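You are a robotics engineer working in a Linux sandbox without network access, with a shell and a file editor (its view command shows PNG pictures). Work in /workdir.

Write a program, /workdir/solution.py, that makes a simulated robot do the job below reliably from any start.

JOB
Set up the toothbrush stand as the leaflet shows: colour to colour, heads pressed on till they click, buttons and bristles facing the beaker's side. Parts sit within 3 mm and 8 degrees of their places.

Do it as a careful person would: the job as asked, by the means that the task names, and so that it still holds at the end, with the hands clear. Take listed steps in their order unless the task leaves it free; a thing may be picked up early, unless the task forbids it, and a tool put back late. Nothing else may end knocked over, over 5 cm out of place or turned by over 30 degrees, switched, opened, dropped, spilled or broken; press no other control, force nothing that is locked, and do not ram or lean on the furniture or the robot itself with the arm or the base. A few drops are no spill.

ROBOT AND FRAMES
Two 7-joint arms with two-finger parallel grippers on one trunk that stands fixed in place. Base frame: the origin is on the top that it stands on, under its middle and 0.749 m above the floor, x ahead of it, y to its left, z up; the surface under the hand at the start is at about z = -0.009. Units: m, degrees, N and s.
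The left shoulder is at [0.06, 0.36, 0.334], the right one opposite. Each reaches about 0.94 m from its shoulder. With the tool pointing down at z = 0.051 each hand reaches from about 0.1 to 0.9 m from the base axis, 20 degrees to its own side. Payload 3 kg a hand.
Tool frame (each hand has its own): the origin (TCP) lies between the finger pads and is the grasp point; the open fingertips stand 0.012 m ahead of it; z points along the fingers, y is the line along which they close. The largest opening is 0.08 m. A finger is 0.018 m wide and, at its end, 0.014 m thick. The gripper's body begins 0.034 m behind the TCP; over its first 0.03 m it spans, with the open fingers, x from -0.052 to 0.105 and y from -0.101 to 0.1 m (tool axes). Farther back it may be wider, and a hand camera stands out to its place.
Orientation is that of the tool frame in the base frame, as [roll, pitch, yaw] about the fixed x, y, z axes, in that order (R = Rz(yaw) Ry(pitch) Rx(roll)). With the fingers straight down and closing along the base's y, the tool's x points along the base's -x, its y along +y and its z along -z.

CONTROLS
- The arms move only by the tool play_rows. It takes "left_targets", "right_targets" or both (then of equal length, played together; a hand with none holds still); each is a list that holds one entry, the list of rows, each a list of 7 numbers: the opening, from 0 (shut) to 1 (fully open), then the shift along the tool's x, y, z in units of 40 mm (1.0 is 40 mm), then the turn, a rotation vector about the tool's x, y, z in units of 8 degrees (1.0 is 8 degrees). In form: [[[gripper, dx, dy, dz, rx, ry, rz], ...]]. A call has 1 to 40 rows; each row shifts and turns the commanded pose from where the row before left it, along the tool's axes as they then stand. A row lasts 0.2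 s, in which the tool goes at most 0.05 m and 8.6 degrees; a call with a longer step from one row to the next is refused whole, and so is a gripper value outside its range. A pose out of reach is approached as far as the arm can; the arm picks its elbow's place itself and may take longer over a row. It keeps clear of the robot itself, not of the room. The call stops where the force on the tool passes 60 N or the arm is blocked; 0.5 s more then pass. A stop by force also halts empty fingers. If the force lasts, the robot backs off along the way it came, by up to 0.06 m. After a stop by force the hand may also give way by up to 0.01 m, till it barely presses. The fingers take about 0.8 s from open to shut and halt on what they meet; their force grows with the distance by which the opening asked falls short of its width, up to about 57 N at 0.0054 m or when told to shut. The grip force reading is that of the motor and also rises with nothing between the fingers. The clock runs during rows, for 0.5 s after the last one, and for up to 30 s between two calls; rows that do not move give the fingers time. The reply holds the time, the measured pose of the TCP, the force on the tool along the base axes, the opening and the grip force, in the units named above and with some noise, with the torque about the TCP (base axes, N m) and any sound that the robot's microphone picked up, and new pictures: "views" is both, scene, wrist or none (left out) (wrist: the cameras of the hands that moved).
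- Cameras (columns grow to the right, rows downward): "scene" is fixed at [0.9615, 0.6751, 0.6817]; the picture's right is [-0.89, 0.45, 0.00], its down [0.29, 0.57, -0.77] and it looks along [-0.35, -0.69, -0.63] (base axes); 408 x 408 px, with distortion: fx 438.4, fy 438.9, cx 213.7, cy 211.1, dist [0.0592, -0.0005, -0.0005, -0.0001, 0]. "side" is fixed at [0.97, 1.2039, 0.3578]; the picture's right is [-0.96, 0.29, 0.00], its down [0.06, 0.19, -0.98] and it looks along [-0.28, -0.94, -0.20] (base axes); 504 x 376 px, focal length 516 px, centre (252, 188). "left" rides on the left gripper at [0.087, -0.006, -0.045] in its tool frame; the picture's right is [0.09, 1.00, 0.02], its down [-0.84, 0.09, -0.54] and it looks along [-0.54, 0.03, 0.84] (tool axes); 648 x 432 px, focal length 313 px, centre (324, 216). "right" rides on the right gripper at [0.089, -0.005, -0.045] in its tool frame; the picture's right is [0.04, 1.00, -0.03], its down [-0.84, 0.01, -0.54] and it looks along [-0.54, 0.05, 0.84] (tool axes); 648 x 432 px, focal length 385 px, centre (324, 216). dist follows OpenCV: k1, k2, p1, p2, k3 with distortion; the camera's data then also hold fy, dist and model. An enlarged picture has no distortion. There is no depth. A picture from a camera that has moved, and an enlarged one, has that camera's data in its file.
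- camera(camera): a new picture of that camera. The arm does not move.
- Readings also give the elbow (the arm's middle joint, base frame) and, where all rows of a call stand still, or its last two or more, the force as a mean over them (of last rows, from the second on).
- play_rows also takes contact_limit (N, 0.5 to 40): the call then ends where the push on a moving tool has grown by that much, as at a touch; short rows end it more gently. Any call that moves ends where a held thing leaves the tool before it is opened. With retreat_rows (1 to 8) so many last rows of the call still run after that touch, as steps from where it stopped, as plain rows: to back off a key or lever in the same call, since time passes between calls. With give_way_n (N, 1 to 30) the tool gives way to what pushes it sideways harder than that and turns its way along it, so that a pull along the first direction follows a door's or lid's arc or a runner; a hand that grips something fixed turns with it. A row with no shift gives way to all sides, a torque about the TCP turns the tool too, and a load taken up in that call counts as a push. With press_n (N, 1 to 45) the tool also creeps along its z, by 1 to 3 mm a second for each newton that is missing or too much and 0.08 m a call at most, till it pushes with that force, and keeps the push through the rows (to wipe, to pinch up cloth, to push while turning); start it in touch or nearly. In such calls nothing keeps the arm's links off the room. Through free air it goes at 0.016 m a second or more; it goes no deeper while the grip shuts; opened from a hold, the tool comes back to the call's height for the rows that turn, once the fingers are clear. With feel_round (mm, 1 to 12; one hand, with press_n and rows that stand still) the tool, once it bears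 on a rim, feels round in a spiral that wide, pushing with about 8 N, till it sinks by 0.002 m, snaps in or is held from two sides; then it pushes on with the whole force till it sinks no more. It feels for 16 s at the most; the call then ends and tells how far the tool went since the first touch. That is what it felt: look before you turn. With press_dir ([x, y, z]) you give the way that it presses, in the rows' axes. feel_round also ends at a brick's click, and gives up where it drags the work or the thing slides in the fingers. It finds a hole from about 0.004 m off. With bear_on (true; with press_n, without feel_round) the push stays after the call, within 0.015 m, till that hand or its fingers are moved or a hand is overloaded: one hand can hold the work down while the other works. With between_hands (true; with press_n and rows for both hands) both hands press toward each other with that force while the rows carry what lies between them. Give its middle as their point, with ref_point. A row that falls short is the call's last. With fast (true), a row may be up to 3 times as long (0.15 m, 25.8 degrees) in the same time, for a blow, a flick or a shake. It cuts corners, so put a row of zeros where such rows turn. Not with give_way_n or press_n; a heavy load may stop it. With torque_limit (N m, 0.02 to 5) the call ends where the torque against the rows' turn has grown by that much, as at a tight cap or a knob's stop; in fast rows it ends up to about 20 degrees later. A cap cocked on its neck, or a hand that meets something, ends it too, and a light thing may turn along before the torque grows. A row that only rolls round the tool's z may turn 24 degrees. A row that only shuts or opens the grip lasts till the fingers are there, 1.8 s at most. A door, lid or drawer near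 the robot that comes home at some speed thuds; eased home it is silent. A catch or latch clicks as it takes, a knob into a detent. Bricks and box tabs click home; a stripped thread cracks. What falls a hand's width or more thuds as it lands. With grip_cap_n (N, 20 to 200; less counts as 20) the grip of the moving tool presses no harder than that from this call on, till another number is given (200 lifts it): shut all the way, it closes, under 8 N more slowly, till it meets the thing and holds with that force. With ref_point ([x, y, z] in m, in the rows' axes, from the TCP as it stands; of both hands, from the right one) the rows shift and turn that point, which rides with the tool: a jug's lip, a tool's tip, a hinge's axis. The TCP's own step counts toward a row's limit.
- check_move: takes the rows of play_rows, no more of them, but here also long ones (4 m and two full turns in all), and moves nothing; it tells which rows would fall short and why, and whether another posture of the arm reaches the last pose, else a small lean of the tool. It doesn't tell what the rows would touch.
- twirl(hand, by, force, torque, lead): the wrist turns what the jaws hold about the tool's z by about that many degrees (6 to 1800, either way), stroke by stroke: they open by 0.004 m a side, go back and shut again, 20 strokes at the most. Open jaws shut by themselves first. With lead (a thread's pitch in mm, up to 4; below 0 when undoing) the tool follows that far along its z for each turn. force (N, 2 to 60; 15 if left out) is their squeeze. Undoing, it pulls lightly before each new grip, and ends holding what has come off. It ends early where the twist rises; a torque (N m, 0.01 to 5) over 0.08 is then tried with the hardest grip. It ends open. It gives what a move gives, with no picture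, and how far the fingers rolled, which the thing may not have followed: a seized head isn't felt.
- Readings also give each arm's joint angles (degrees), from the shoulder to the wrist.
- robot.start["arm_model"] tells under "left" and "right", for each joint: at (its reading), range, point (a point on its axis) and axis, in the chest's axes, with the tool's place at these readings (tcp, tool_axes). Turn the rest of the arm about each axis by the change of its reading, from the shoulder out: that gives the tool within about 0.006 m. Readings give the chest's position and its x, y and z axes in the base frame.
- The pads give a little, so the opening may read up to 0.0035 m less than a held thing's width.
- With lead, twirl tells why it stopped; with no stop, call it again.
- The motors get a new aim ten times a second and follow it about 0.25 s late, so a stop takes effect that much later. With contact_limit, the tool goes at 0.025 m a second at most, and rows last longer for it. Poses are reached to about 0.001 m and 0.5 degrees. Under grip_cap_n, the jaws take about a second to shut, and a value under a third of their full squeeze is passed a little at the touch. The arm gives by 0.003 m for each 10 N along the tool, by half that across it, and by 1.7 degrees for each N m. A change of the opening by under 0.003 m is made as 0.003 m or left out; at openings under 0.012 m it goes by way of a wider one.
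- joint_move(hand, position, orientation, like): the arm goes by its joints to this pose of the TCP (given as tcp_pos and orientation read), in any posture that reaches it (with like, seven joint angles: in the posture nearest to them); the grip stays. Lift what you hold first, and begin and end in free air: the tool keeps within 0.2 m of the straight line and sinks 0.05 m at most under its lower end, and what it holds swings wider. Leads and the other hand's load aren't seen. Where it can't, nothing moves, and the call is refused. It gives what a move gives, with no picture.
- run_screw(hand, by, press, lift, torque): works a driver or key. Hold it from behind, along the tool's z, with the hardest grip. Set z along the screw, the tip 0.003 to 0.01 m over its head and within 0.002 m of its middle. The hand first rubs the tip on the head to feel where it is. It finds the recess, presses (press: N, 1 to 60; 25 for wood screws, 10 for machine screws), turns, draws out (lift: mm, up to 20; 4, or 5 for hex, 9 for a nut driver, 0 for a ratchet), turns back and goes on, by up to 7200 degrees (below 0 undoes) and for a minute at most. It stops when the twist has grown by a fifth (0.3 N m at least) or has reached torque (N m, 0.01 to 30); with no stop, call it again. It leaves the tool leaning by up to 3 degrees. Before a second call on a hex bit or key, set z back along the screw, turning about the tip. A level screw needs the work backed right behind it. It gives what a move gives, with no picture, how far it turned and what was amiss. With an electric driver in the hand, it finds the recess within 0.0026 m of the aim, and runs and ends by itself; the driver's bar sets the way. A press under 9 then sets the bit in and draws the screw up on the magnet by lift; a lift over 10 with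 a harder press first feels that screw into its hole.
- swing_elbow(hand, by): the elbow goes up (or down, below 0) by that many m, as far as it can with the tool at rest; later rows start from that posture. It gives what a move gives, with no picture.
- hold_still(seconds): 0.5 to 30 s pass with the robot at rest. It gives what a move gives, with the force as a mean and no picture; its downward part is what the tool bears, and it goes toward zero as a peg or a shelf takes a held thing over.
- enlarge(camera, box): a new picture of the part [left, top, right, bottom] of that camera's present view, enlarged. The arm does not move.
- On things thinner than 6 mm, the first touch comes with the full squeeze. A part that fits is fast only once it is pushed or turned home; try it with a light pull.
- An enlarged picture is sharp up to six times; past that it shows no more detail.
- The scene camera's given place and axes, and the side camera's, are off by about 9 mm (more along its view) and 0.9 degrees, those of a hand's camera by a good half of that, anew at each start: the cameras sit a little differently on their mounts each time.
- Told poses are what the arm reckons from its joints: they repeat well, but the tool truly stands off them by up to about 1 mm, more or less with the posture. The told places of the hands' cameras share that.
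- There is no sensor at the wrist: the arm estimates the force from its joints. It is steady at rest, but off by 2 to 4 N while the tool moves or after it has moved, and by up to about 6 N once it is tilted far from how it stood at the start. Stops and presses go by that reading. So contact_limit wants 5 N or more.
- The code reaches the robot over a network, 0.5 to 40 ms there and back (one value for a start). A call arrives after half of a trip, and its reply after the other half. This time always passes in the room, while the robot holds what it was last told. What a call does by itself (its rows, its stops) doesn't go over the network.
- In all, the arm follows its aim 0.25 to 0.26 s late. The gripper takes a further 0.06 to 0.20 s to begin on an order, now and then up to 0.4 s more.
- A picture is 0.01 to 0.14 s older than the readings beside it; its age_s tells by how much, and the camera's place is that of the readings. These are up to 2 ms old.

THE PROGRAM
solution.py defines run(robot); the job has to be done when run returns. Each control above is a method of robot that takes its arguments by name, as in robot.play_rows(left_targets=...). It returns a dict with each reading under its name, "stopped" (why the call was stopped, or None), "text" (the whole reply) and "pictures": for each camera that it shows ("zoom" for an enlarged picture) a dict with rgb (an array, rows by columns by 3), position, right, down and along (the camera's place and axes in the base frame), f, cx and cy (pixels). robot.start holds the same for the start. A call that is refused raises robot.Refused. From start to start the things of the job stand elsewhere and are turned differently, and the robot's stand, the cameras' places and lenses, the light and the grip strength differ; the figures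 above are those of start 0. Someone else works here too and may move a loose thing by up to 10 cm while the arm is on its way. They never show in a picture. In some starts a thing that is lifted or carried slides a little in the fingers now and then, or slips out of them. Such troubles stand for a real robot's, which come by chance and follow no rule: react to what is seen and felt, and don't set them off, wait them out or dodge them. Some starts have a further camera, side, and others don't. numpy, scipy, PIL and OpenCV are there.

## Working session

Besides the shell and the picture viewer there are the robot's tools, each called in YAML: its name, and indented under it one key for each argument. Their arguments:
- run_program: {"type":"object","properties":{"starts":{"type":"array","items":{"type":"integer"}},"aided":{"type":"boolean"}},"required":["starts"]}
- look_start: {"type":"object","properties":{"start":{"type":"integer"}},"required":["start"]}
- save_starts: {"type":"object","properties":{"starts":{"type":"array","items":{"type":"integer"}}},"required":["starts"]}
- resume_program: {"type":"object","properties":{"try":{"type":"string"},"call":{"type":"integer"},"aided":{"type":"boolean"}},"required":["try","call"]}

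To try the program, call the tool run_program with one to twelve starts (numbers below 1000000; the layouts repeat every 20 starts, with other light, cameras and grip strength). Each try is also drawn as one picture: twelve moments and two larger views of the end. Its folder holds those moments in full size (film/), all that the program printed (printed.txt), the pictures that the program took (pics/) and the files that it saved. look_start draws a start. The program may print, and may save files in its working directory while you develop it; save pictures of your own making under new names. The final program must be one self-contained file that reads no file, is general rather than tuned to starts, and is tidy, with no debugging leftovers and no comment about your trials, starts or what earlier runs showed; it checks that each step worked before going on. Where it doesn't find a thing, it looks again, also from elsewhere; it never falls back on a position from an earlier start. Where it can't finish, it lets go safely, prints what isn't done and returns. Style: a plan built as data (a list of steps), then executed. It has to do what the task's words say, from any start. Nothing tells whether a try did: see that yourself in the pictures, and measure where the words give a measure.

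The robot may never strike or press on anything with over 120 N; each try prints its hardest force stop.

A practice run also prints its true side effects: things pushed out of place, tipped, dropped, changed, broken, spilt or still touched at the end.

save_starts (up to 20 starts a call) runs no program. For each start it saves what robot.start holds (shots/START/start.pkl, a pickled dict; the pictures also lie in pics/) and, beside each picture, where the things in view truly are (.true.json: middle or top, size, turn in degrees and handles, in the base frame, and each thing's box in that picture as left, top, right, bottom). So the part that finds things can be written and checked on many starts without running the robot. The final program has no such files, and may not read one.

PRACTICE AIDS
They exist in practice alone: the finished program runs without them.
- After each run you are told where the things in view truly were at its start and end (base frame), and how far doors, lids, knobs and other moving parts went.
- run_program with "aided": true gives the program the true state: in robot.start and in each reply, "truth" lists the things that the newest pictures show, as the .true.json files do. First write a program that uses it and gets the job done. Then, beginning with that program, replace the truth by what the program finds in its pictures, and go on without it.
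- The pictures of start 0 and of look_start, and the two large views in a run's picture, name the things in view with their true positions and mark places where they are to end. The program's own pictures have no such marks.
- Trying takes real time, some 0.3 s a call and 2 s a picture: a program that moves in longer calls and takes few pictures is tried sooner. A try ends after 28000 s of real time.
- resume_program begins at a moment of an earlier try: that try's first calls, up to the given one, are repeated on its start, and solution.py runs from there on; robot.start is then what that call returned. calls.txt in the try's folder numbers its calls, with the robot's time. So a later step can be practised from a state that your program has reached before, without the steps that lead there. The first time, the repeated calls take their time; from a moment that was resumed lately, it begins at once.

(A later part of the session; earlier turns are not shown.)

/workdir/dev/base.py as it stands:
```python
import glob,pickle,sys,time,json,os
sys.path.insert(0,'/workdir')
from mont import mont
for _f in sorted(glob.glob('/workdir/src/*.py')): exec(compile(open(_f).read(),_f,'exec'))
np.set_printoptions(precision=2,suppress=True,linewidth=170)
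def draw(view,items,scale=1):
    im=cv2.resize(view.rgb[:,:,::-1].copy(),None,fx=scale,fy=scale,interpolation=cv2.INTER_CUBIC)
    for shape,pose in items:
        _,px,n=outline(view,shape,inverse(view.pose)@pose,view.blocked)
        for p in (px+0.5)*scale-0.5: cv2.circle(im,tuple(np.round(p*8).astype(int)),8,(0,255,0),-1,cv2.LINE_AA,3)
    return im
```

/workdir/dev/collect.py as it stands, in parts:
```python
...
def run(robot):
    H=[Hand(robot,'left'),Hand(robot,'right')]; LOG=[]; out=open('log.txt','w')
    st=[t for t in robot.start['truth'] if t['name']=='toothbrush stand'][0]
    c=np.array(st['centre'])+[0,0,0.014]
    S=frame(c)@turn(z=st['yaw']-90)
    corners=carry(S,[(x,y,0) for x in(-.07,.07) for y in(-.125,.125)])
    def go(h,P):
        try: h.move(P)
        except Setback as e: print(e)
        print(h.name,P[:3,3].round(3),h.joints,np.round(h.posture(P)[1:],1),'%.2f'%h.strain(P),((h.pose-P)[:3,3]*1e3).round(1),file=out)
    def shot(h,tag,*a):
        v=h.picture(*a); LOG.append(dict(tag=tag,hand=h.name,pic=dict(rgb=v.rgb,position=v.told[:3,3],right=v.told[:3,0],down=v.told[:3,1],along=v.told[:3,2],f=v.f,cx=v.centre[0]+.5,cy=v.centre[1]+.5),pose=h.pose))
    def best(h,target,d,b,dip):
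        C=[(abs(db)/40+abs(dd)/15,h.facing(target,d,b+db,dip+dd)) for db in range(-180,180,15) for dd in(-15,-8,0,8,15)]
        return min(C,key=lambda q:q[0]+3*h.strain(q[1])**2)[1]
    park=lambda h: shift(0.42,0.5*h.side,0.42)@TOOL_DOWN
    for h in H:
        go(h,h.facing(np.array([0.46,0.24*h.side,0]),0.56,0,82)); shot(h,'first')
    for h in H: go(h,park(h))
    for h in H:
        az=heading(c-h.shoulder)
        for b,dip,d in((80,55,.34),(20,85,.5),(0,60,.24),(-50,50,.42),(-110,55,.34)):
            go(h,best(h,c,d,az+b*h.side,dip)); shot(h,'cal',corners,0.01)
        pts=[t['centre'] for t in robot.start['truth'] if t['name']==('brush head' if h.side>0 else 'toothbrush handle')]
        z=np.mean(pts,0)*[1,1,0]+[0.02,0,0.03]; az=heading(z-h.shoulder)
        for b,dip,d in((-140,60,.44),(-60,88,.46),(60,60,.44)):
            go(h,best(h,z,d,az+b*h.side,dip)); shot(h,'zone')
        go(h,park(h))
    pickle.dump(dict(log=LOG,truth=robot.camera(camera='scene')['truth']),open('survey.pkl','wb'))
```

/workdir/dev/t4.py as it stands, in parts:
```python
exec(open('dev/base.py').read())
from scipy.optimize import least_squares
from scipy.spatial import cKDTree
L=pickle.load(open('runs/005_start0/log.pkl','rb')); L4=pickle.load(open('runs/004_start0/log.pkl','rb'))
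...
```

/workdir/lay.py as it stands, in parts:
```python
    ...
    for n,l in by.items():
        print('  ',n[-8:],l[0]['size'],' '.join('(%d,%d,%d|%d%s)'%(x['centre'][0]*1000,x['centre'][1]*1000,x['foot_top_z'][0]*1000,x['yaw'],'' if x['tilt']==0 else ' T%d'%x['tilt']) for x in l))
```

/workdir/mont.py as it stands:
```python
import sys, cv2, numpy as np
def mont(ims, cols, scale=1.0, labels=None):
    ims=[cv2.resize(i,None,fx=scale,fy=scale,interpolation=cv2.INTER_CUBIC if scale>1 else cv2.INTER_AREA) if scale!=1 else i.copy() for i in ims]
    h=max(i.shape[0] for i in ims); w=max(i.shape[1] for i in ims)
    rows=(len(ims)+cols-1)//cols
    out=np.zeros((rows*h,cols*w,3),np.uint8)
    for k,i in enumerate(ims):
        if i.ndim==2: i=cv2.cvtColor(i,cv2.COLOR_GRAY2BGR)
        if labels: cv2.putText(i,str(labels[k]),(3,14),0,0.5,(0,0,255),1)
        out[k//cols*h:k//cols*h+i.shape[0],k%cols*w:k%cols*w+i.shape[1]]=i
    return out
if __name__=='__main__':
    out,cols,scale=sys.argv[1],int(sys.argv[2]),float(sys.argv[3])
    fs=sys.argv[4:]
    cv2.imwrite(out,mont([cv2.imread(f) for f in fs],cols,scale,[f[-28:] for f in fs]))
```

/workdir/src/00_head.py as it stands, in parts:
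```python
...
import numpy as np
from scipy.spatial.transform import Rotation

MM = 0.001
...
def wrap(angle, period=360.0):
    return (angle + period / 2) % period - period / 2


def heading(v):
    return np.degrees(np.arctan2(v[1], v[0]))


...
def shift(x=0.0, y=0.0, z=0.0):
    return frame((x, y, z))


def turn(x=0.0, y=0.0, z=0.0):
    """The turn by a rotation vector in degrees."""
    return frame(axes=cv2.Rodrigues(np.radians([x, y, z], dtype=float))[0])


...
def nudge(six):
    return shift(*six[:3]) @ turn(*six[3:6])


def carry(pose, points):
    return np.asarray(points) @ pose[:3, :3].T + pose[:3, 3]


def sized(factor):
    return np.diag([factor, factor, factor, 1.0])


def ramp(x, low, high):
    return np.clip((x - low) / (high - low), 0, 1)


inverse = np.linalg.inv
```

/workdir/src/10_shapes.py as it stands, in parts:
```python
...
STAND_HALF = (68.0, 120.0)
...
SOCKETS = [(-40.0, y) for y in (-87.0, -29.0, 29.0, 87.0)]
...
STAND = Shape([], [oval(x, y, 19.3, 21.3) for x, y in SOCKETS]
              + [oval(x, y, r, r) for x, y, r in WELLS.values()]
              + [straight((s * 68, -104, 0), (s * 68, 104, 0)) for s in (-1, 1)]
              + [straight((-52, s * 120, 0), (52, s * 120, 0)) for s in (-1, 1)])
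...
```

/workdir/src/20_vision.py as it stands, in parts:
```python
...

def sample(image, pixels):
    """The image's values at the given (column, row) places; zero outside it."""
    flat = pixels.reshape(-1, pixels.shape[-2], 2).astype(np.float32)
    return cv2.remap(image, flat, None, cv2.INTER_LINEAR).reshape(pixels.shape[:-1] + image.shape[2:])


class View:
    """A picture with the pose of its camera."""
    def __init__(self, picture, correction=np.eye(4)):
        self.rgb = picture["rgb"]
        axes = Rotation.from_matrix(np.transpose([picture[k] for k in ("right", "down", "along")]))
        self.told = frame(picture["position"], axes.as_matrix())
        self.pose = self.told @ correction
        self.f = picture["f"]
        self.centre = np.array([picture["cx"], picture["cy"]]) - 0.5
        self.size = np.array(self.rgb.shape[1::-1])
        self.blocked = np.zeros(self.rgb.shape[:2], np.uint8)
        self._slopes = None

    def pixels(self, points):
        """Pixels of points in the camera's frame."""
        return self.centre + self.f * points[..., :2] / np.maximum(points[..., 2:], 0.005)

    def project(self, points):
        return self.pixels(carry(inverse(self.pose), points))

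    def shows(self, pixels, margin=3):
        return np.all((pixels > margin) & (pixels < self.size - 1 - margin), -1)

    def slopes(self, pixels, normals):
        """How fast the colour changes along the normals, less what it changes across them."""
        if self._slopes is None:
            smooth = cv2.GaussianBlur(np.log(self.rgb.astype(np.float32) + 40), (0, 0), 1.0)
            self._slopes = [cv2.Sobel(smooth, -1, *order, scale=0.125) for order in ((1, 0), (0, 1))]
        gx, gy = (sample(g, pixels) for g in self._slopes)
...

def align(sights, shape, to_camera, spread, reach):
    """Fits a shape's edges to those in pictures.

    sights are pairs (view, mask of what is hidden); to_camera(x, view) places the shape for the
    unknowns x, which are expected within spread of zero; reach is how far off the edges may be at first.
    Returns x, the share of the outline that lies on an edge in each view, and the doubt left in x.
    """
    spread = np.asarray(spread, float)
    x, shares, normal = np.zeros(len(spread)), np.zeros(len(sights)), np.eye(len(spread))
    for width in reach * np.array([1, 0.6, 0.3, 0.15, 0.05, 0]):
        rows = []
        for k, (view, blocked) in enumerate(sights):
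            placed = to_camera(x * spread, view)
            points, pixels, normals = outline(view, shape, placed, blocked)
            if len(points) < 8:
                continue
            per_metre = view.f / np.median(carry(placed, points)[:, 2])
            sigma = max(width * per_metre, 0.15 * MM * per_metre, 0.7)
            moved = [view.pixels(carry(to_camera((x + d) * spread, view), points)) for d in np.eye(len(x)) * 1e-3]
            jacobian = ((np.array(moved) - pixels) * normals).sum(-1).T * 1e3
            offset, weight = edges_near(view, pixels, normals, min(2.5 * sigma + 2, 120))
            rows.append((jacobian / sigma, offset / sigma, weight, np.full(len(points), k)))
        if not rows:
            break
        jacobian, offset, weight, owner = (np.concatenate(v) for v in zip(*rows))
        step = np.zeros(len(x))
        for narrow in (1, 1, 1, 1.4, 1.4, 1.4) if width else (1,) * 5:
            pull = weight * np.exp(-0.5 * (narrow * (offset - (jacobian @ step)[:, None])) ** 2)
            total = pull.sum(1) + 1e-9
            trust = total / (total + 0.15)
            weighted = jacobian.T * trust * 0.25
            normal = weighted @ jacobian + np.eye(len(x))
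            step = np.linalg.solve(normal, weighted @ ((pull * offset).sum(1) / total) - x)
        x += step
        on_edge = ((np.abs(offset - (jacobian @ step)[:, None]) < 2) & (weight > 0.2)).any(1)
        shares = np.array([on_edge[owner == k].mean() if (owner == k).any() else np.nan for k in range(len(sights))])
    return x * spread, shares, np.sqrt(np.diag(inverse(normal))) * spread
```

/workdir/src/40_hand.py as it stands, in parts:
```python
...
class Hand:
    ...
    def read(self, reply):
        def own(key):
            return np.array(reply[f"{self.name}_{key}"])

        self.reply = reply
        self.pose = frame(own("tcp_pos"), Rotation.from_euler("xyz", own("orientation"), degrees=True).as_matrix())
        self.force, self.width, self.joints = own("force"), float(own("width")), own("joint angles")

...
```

View /workdir/v/a.png

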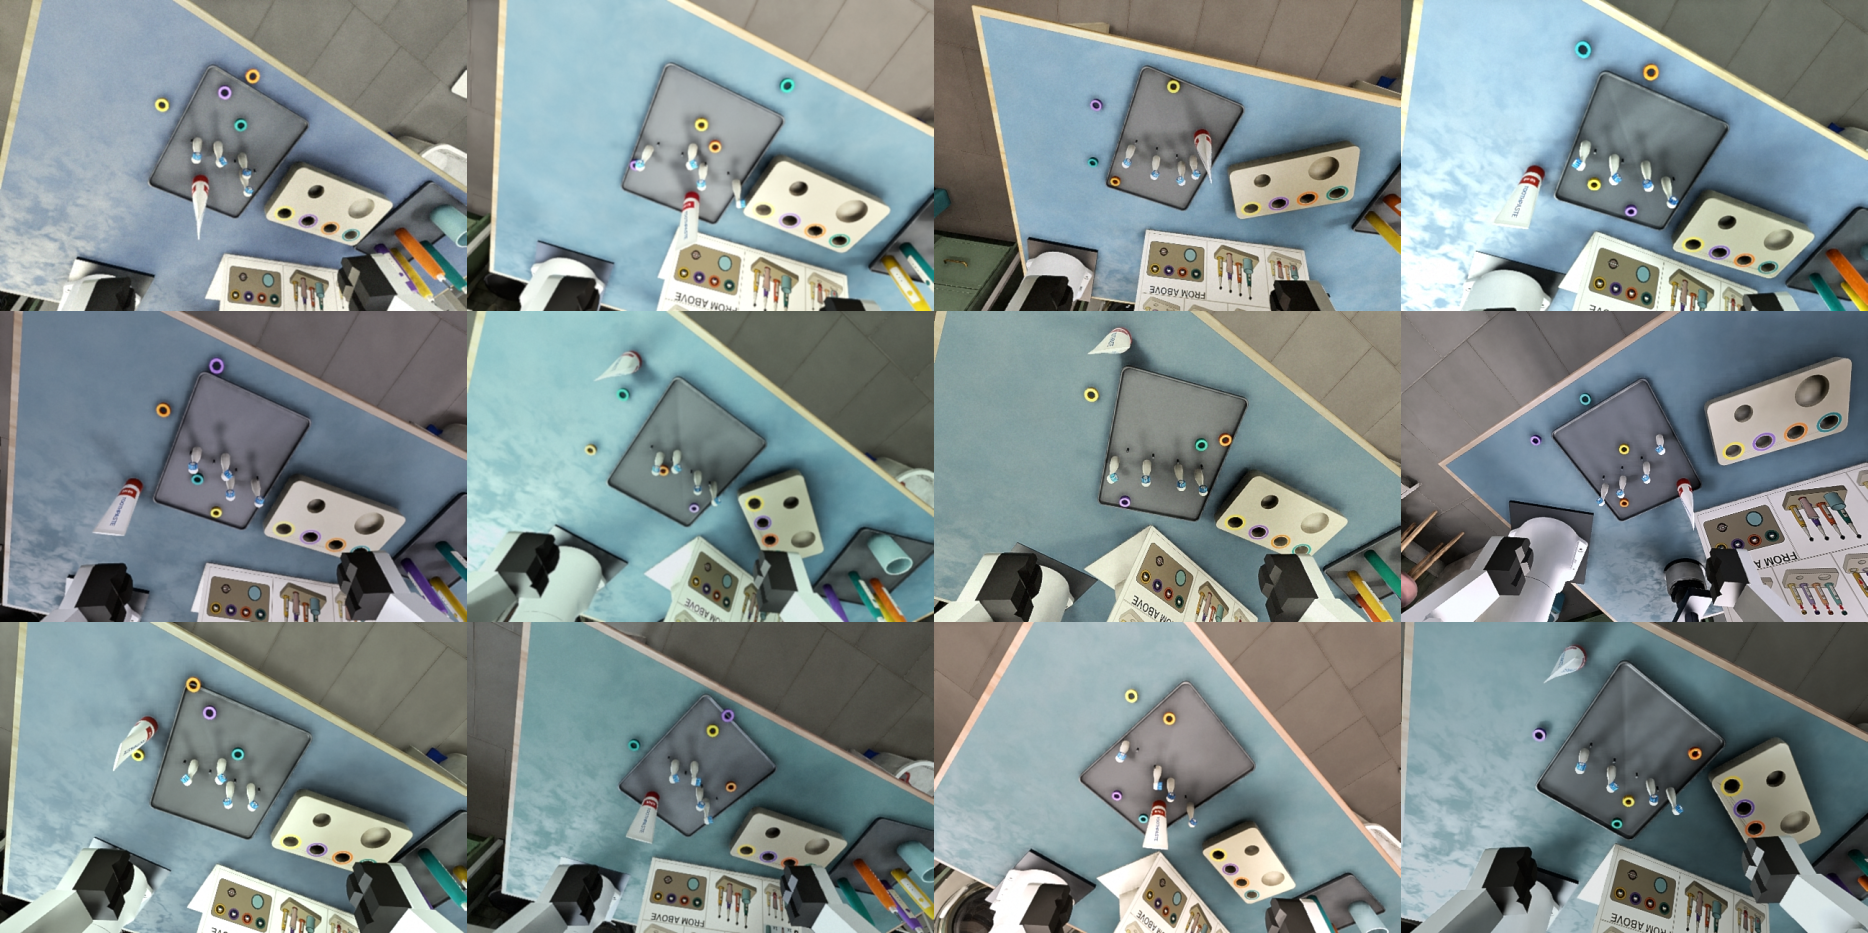

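```bash
cd /workdir
python3 - <<'E'
s=open('/workdir/src/20_vision.py').read()
s=s.replace('''        self._slopes = None

''','''        self._slopes = None

    def paint(self, name, balance):
        """How much each pixel, from 0 to 1, looks like the named paint."""
        rgb = cv2.GaussianBlur(self.rgb.astype(np.float32), (0, 0), 0.7)
        if name == "pale":
            return rgb[..., 0] / np.percentile(rgb[::4, ::4, 0], 99)
        hue, strength, value = cv2.split(cv2.cvtColor((rgb + 4) * np.float32(balance / 255), cv2.COLOR_RGB2HSV))
        if name == "white":
            level = value * (1 - strength)
            dark, light = np.percentile(level[::3, ::3], (35, 99.7))
            return ramp(level, dark, 0.3 * dark + 0.7 * light) * ramp(strength, 0.3, 0.18)
        middle, width, weakest = PAINTS[name]
        off = np.abs(wrap(hue - middle))
        return ramp(off, width + 5, width - 5) * ramp(strength, weakest - 0.08, weakest + 0.08) * ramp(value, 0.05, 0.12)

''',1)
s=s.replace('''def sample(''','''# A paint's hue, how far the hue may stray, and its least saturation.
PAINTS = {"teal": (170, 17, 0.5), "orange": (25, 16, 0.5), "purple": (277, 28, 0.27), "yellow": (54, 13, 0.42),
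          "red": (357, 11, 0.5), "bristle": (206, 15, 0.45), "table": (203, 36, 0.15)}


def sample(''',1)
open('/workdir/src/20_vision.py','w').write(s)
E
cat > src/30_search.py <<'E'


# ---------------------------------------------------------------- searching

class Chart:
    """What several views agree on, as level maps of each paint."""

    def __init__(self, views, balance, low, high, cell):
        self.views, self.balance, self.cell = views, balance, cell
        self.low = np.array(low, float)
        self.counts = np.ceil((high - self.low) / cell).astype(int)
        self.paints, self.layers = {}, {}

    def layer(self, paint, z):
        key = paint, round(z / self.cell / 2)
        if paint not in self.paints:
            self.paints[paint] = [np.dstack([v.paint(paint, self.balance), np.ones(v.blocked.shape)]).astype(np.float32)
                                  * (v.blocked == 0)[..., None] for v in self.views]
        if key not in self.layers:
            plane = np.array([[0, self.cell, self.low[0]], [self.cell, 0, self.low[1]], [0, 0, z], [0, 0, 1]])
            total = 0
            for view, image in zip(self.views, self.paints[paint]):
                lens = np.array([[view.f, 0, view.centre[0]], [0, view.f, view.centre[1]], [0, 0, 1]])
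                total = total + cv2.warpPerspective(image, lens @ inverse(view.pose)[:3] @ plane,
                                                    tuple(int(n) for n in self.counts[::-1]),
                                                    flags=cv2.INTER_LINEAR | cv2.WARP_INVERSE_MAP)
            self.layers[key] = total[..., 0] / (total[..., 1] + 0.3)
        return self.layers[key]

    def find(self, probes, placings, count, apart):
        """The best places for a pattern, as pairs (score, pose).

        probes are triples (paint, weight, points); each placing is tried at every cell of the chart.
        """
        rows, columns = self.counts
        best, which = np.full((rows, columns), -9, np.float32), np.zeros((rows, columns), int)
        for k, placing in enumerate(placings):
            score = np.zeros_like(best)
            for paint, weight, points in probes(placing):
                for x, y, z in points:
                    i, j = round(x / self.cell), round(y / self.cell)
                    if abs(i) < rows and abs(j) < columns:
                        seen = self.layer(paint, z)[max(i, 0):rows + min(i, 0), max(j, 0):columns + min(j, 0)]
                        score[max(-i, 0):rows - max(i, 0), max(-j, 0):columns - max(j, 0)] += weight / len(points) * seen
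            which[score > best] = k
            best = np.maximum(best, score)
        best, found = cv2.GaussianBlur(best, (0, 0), 1.0), []
        for _ in range(count):
            i, j = np.unravel_index(np.argmax(best), best.shape)
            found.append((float(best[i, j]), shift(*self.low + np.array([i, j]) * self.cell) @ placings[which[i, j]]))
            cv2.circle(best, (int(j), int(i)), int(apart / self.cell), -9, -1)
        return found


def border(half_x, half_y, z=0.0, count=6):
    """Points along the sides of a rectangle."""
    along = np.linspace(-0.85, 0.85, count)
    return np.array([(s * half_x, t * half_y, z) for s in (-1, 1) for t in along]
                    + [(t * half_x, s * half_y, z) for s in (-1, 1) for t in along])


def stand_probes(placing):
    pattern = [(0.7, border(58, 106)), (0.3, [(-40, y, 0) for y in (-58, 0, 58)] + [(0, y, 0) for y in (-20, 20, 60)]),
               (-0.5, border(80, 136)), (-0.5, [(x + d, y + d, 0) for x, y in SOCKETS for d in (-4, 4)])]
    return [("pale", weight, carry(placing @ sized(MM), points)) for weight, points in pattern]
E
cat > dev/t5.py <<'E'
exec(open('dev/base.py').read())
out={}; ims=[]
for f in sorted(glob.glob('runs/*/survey.pkl')):
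    D=pickle.load(open(f,'rb')); L=D['log']; st=[t for t in D['truth'] if 'stand' in t['name']][0]
    V=[View(l['pic']) for l in L if l['tag']=='first']; t=time.time()
    ch=Chart(V,np.ones(3),(0.1,-0.5),(0.9,0.5),0.004)
    C=ch.find(stand_probes,[shift(z=0.022)@turn(z=a) for a in range(0,360,4)],3,0.05)
    S=C[0][1]
    x,sh,_=align([(v,v.blocked) for v in V],STAND,lambda x,v:inverse(v.pose)@shift(*x[7:]*(V.index(v)-.5))@S@nudge(x)@sized(MM*(1+x[6])),[.02,.02,.005,.1,.1,5,.06,.01,.01],0.006)
    S=S@nudge(x); sc=1+x[6]
    print(f[9:-11],np.round([c[0] for c in C],2),(S[:2,3]-st['centre'][:2])*1e3,'%.1f'%wrap(heading(S[:,0])+90-st['yaw']),'%.3f %.3f'%(sc,st['size'][0]/.24),sh,'%.1fs'%(time.time()-t))
    V=[View(l['pic']) for l in L if l['tag']=='cal']; hs=[l['hand']=='right' for l in L if l['tag']=='cal']
    def tc(x,v):
        k=7+6*hs[V.index(v)]; return inverse(v.told@nudge(x[k:k+6]))@S@nudge(x)@sized(MM*sc*(1+x[6]))
    x,sh,sd=align([(v,v.blocked) for v in V],STAND,tc,[.01,.01,.01,.1,.1,3,.03]+[.005,.005,.005,.6,.6,.6]*2,0.008)
    S=S@nudge(x); sc*=1+x[6]
    print('    ',(S[:3,3]-[*st['centre'][:2],st['foot_top_z'][1]])*1e3,'%.1f'%wrap(heading(S[:,0])+90-st['yaw']),'%.4f'%(sc/(st['size'][0]/.24)),sh.min().round(2),x[7:10]*1e3,x[13:16]*1e3)
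    out[f]=dict(S=S,sc=sc,left=nudge(x[7:13]),right=nudge(x[13:]))
pickle.dump(out,open('dev/cals.pkl','wb'))
for f in list(out)[4:6]:
    D=pickle.load(open(f,'rb')); o=out[f]
    for l in [l for l in D['log'] if l['tag']=='zone'][1::3]:
        v=View(l['pic'],o[l['hand']]); n='brush head tray' if l['hand']=='left' else 'handle tray'
        c=np.mean([t['centre'] for t in D['truth'] if t['name']==('brush head' if l['hand']=='left' else 'toothbrush handle')],0)
        xs,ys=np.meshgrid(np.arange(-150,180,0.5),np.arange(-120,120,0.5),indexing='ij')
        im=sample(v.rgb[:,:,::-1].copy(),v.project(np.stack([c[0]+xs*MM,c[1]+ys*MM,0*xs+o['S'][2,3]-0.028*o['sc']+0.011],-1)))
        im[::100]//=2; im[:,::100]//=2; ims.append(im)
cv2.imwrite('v/a.png',mont(ims,4))
E
python3 dev/t5.py
```

```text
start11 [0.36 0.25 0.25] [-1.66  5.4 ] -0.2 1.030 1.050 [0.99 1.  ] 0.2s
     [ 0.06 -0.1  -0.43] -0.6 0.9973 0.86 [  1.76   0.09 -15.19] [-3.45 -1.2  -3.07]
start12 [0.27 0.25 0.24] [ 3.29 -1.54] -0.0 0.980 0.971 [1.   0.92] 0.2s
     [-0.4  -0.31  0.73] 0.2 0.9977 0.86 [-4.09 -6.42  0.92] [1.65 0.81 1.44]
start5 [0.3  0.26 0.23] [-3.75  4.55] 0.0 1.003 0.996 [0.98 0.84] 0.2s
     [-0.25 -0.62  0.1 ] -0.1 0.9982 0.62 [-1.35  1.73 -1.4 ] [-3.49 -1.81  5.17]
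start7 [0.4  0.3  0.25] [-0.54  4.06] 0.3 1.008 0.992 [0.84 0.9 ] 0.2s
     [ 0.23  0.42 -2.13] 0.2 0.9974 0.43 [-4.18 -1.63 13.13] [ 1.79 -2.3  13.33]
start20 [0.45 0.3  0.3 ] [-0.58 -0.39] 0.7 1.070 1.071 [0.99 0.95] 0.2s
     [ 0.82 -0.22 -0.02] 0.6 0.9949 0.56 [-1.16  4.91 -3.32] [-3.21 -0.69  7.76]
start21 [0.27 0.27 0.25] [-1.13 -5.96] 0.1 1.036 1.025 [1.   0.76] 0.2s
     [-0.02 -0.5  -1.28] 0.3 0.9996 0.92 [-1.53 -4.63  5.75] [ 0.06  3.24 -0.56]
start23 [0.34 0.26 0.25] [-2.44  0.27] 0.3 1.009 1.012 [0.87 0.98] 0.2s
     [-1.26  0.36 -0.93] 0.1 0.9990 0.72 [ 1.22 -7.53 -1.19] [5.96 2.88 5.41]
start24 [0.34 0.27 0.26] [3.88 4.33] 0.0 1.051 1.042 [1. 1.] 0.2s
     [ 0.55 -0.35  0.02] 0.1 0.9977 0.79 [-2.1  -5.26 -3.34] [-2.74 -1.64  6.88]
start26 [0.41 0.27 0.26] [ 1.62 -1.8 ] 0.1 1.025 1.042 [1. 1.] 0.2s
     [ 0.28 -0.2   0.45] 0.2 0.9953 0.92 [ 3.97 -0.86 -2.28] [ 1.7 -6.6 -6.9]
start28 [0.31 0.25 0.25] [-4.33 -0.19] 0.4 0.932 0.942 [0.96 0.66] 0.2s
     [ 0.94 -0.03  0.21] 0.1 0.9972 0.91 [ 7.55 -2.56 -8.84] [-2.33  3.96  7.8 ]
start29 [0.41 0.29 0.25] [-1.   -0.35] 0.9 0.966 0.954 [1.   0.61] 0.2s
     [-0.33 -0.67 -1.03] 0.5 0.9994 0.91 [-2.67  1.92  5.41] [ 0.06 -4.21  0.33]
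start30 [0.34 0.27 0.25] [-1.33  0.43] 0.1 0.920 0.925 [0.99 0.99] 0.2s
     [0.36 0.24 0.14] -0.1 0.9985 0.61 [ 0.33  1.65 -9.93] [4.11 5.86 3.38]
start33 [0.45 0.31 0.3 ] [-7.69 -2.34] -0.0 1.030 1.021 [1.   0.97] 0.2s
     [-1.09  0.06  0.76] -0.4 0.9974 0.81 [ 2.55  4.24 -0.62] [ 3.76  3.   10.33]
start35 [0.4  0.27 0.25] [3.79 0.3 ] 0.3 1.052 1.050 [1. 1.] 0.2s
     [-0.33  0.15  0.7 ] 0.5 0.9982 0.84 [ 3.24 -0.55 -7.82] [-2.28 -1.95 -4.17]
start37 [0.39 0.29 0.26] [-2.23  7.09] -0.1 0.948 0.954 [1.   0.62] 0.2s
     [-1.18  1.56  4.99] -0.0 0.9940 0.35 [-6.81  2.59 -6.23] [-1.4   0.46 -2.96]
start38 [0.38 0.25 0.24] [-4.98  3.91] 0.3 0.965 0.983 [1.   0.89] 0.2s
     [ 0.08 -0.4   0.15] -0.2 0.9975 0.58 [-5.83  5.18 -6.86] [-4.38  0.69 -9.58]
```

View /workdir/v/a.png

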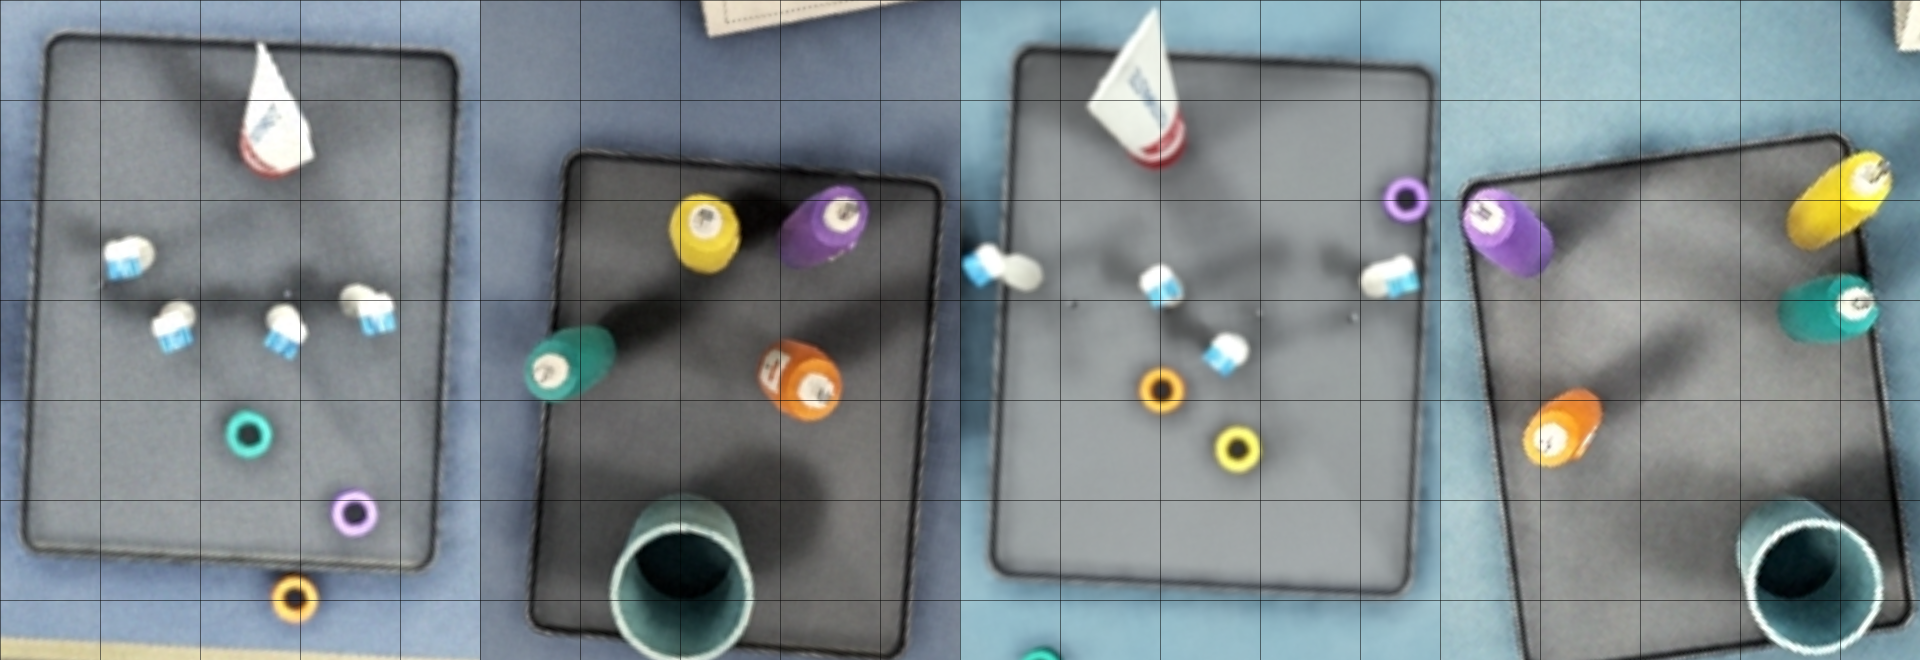

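```bash
cd /workdir; python3 - <<'E'
s=open('/workdir/src/20_vision.py').read()
s=s.replace('''            return rgb[..., 0] / np.percentile(rgb[::4, ::4, 0], 99)
''','''            usual, light = np.percentile(rgb[::4, ::4, 0], (50, 99))
            return np.clip((rgb[..., 0] - usual) / (light - usual + 1), -0.2, 1) - 0.3
''')
s=s.replace('def align(sights, shape, to_camera, spread, reach):','def align(sights, shape, to_camera, spread, reach, first=0.0):')
s=s.replace('''    x, shares, normal = np.zeros(len(spread)), np.zeros(len(sights)), np.eye(len(spread))''','''    x, share, normal = np.zeros(len(spread)) + first, 0.0, np.eye(len(spread))''')
s=s.replace('''        for k, (view, blocked) in enumerate(sights):''','''        for view, blocked in sights:''')
s=s.replace('''offset / sigma, weight, np.full(len(points), k)))''','''offset / sigma, weight))''')
s=s.replace('''        if not rows:
            break
        jacobian, offset, weight, owner =''','''        if not rows:
            return 0 * x, 0.0, spread
        jacobian, offset, weight =''')
s=s.replace('''        on_edge = ((np.abs(offset - (jacobian @ step)[:, None]) < 2) & (weight > 0.2)).any(1)
        shares = np.array([on_edge[owner == k].mean() if (owner == k).any() else np.nan for k in range(len(sights))])
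    return x * spread, shares, np.sqrt(np.diag(inverse(normal))) * spread
''','''        share = ((np.abs(offset - (jacobian @ step)[:, None]) < 2) & (weight > 0.2)).any(1).mean()
    return x * spread, share, np.sqrt(np.diag(inverse(normal))) * spread


def align_widely(sights, shape, to_camera, spread, reach, tries, enough=0.85):
    """As align, from several first guesses; keeps the best."""
    guesses = np.random.default_rng(0).normal(size=(tries, len(spread)))
    best = align(sights, shape, to_camera, spread, reach)
    for first in guesses:
        if best[1] >= enough:
            break
        best = max(best, align(sights, shape, to_camera, spread, reach, first), key=lambda fit: fit[1])
    return best
''')
s=s.replace("the share of the outline that lies on an edge in each view, and","the share of the outline that lies on an edge, and")
open('/workdir/src/20_vision.py','w').write(s)
s=open('/workdir/src/00_head.py').read()
s=s.replace("from scipy.spatial.transform","from scipy.optimize import least_squares\nfrom scipy.spatial.transform")
open('/workdir/src/00_head.py','w').write(s)
E
cat >> src/30_search.py <<'E'


def fit_stand(view, pose, scale, spread, reach, tries, blocked=None):
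    x, share, _ = align_widely([(view, view.blocked if blocked is None else blocked)], STAND,
                               lambda x, v: inverse(v.pose) @ pose @ nudge(x) @ sized(scale),
                               spread, reach, tries, 0.92)
    return pose @ nudge(x), share


def find_stand(views):
    """The stand's rough pose and the size of a nominal mm, or None."""
    chart = Chart(views, np.ones(3), (0.1, -0.6), (0.9, 0.6), 0.004)
    sights = [(view, view.blocked) for view in views]
    for _, pose in chart.find(stand_probes, [shift(z=0.022) @ turn(z=a) for a in range(0, 360, 4)], 4, 0.04):
        def to_camera(x, view, pose=pose):
            k = 7 + 2 * views.index(view)
            return shift(*x[k:k + 2]) @ inverse(view.pose) @ pose @ nudge(x) @ sized(MM * (1 + x[6]))

        spread = [0.006, 0.006, 0.004, 0.1, 0.1, 2, 0.05] + [0.004] * (2 * len(views))
        x, share, _ = align_widely(sights, STAND, to_camera, spread, 0.006, 8)
        if share > 0.6:
            return pose @ nudge(x), MM * (1 + x[6])
    return None


def calibrate(views_by_hand, pose, scale):
    """From views of the stand: its pose, the scale of all parts and how each camera truly sits."""
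    marks = border(*STAND_HALF, count=3) * 0.8
    sightings = []
    for k, views in enumerate(views_by_hand):
        fits = [(view, *fit_stand(view, pose, scale, [0.008] * 3 + [0.7] * 3, 0.005, 25)) for view in views]
        good = [(k, view, view.project(carry(seen, marks * scale))) for view, seen, share in fits if share > 0.75]
        if len(good) < 4:
            return None
        sightings += good
    spread = np.array([0.02, 0.02, 0.02, 0.05, 0.05, 5, 0.1] + [0.004, 0.004, 0.007, 0.5, 0.5, 0.5] * len(views_by_hand))

    def misses(z):
        x, found = z * spread, []
        for k, view, pixels in sightings:
            seen = carry(inverse(view.told @ nudge(x[7 + 6 * k:])) @ pose @ nudge(x), marks * scale * (1 + x[6]))
            found.append(((view.pixels(seen) - pixels) * seen[:, 2:] / view.f / (0.6 * MM)).ravel())
        return np.concatenate(found + [z])

    result = least_squares(misses, np.zeros(len(spread)), loss="soft_l1", f_scale=2)
    if np.percentile(np.abs(result.fun), 95) > 2.5:
        return None
    x = result.x * spread
    return pose @ nudge(x), scale * (1 + x[6]), [nudge(x[7 + 6 * k:]) for k in range(len(views_by_hand))]
E
cat > dev/t5.py <<'E'
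exec(open('dev/base.py').read())
out={}
for f in sorted(glob.glob('runs/*/survey.pkl')):
    D=pickle.load(open(f,'rb')); L=D['log']; st=[t for t in D['truth'] if 'stand' in t['name']][0]
    t=time.time()
    S,sc=find_stand([View(l['pic']) for l in L if l['tag']=='first'])
    VV=[[View(l['pic']) for l in L if l['tag']=='cal' and l['hand']==h] for h in('left','right')]
    S,sc,cor=calibrate(VV,S,sc)
    res=[]
    for V,c in zip(VV,cor):
        for v in V: v.pose=v.told@c; res.append(fit_stand(v,S,sc,[.003]*3+[.2]*3,.001,0)[0][:3,3]-S[:3,3])
    def col(V,P):
        c=np.concatenate([sample(v.rgb,v.project(P)[None])[0][v.shows(v.project(P))] for v in V]).astype(float)+1; return np.median(c/c[:,1:2],0)[[0,2]]
    Z=[View(l['pic'],cor[l['hand']=='right']) for l in L if l['tag']=='zone']
    hd=np.mean([t['centre'] for t in D['truth'] if t['name']=='brush head'],0)*[1,1,0]; hn=np.mean([t['centre'] for t in D['truth'] if t['name']=='toothbrush handle'],0)*[1,1,0]
    well=carry(S,(border(10,10,-8)+[30,-58,0])*sc)
    print(f[14:-11],(S[:3,3]-[*st['centre'][:2],st['foot_top_z'][1]])*1e3,'%.4f'%(sc*240/st['size'][0]),np.std(res,0)*1e3,'%.1fs'%(time.time()-t),'well',col(VV[0],well),col(VV[1],well),'tray/well',col(Z[:3],border(.05,.05)+hd)/col(VV[0],well),col(Z[3:],border(.04,.04)+hn+[.02,0,0])/col(VV[1],well))
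    out[f]=dict(S=S,sc=sc,left=cor[0],right=cor[1],well=col(VV[0]+VV[1],well),tray=col(Z[:3],border(.05,.05)+hd))
pickle.dump(out,open('dev/cals.pkl','wb'))
E
python3 dev/t5.py
```

```text
11 [ 0.05 -0.12 -0.4 ] 0.9968 [0.17 0.22 0.35] 0.5s well [1.07 0.93] [1.04 0.96] tray/well [0.95 1.18] [0.95 1.12]
12 [-0.45 -0.3   0.55] 0.9988 [0.22 0.26 0.39] 0.6s well [0.95 0.86] [0.96 0.84] tray/well [0.95 1.12] [0.95 1.13]
5 [-0.32 -0.6   0.12] 0.9979 [0.21 0.33 0.41] 0.5s well [0.99 0.86] [1.02 0.82] tray/well [0.96 1.08] [0.98 1.05]
7 [ 0.34  0.13 -1.83] 0.9978 [0.32 0.48 0.41] 1.7s well [1. 1.] [1.06 0.96] tray/well [0.97 1.08] [0.94 1.17]
20 [ 0.78 -0.05 -0.1 ] 0.9949 [0.28 0.49 0.27] 0.5s well [1.02 0.9 ] [1.07 0.86] tray/well [0.95 1.13] [0.96 1.14]
21 [-0.05 -0.46 -1.29] 1.0002 [0.11 0.22 0.35] 0.5s well [1.02 0.9 ] [1.04 0.88] tray/well [0.95 1.11] [0.96 1.12]
23 [-1.16  0.35 -0.5 ] 0.9983 [0.27 0.21 0.27] 0.9s well [1.05 0.88] [1.2 0.8] tray/well [0.95 1.14] [0.97 1.11]
24 [ 0.62 -0.37  0.32] 0.9973 [0.25 0.33 0.29] 0.9s well [0.98 0.86] [1.02 0.85] tray/well [0.92 1.19] [0.92 1.19]
26 [ 0.28 -0.18  0.6 ] 0.9951 [0.1  0.1  0.22] 0.5s well [1.05 0.96] [1.08 0.92] tray/well [0.96 1.16] [0.96 1.19]
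28 [ 0.9  -0.05  0.1 ] 0.9967 [0.21 0.22 0.24] 0.7s well [0.94 0.85] [0.92 0.87] tray/well [0.93 1.15] [0.93 1.13]
29 [-0.35 -0.69 -1.05] 0.9999 [0.21 0.19 0.33] 0.6s well [1.01 0.86] [1.   0.85] tray/well [0.96 1.11] [0.97 1.11]
30 [0.39 0.14 0.25] 0.9972 [0.17 0.41 0.26] 0.5s well [1.06 0.94] [1.09 0.94] tray/well [0.92 1.18] [0.93 1.19]
33 [-1.11  0.05  1.09] 0.9979 [0.31 0.23 0.35] 0.5s well [0.98 0.85] [0.98 0.85] tray/well [0.94 1.13] [0.96 1.13]
35 [-0.34  0.1   0.8 ] 0.9978 [0.23 0.23 0.34] 0.8s well [1.01 0.89] [1.08 0.86] tray/well [0.92 1.17] [0.91 1.18]
37 [-1.32  0.72  2.8 ] 0.9933 [0.7  0.61 0.84] 0.9s well [1.08 0.89] [1.08 0.89] tray/well [0.98 1.11] [0.99 1.1 ]
38 [ 0.23 -0.35  0.12] 0.9972 [0.44 0.36 0.44] 0.5s well [1.04 0.85] [1.05 0.85] tray/well [0.9 1.2] [0.92 1.16]
```

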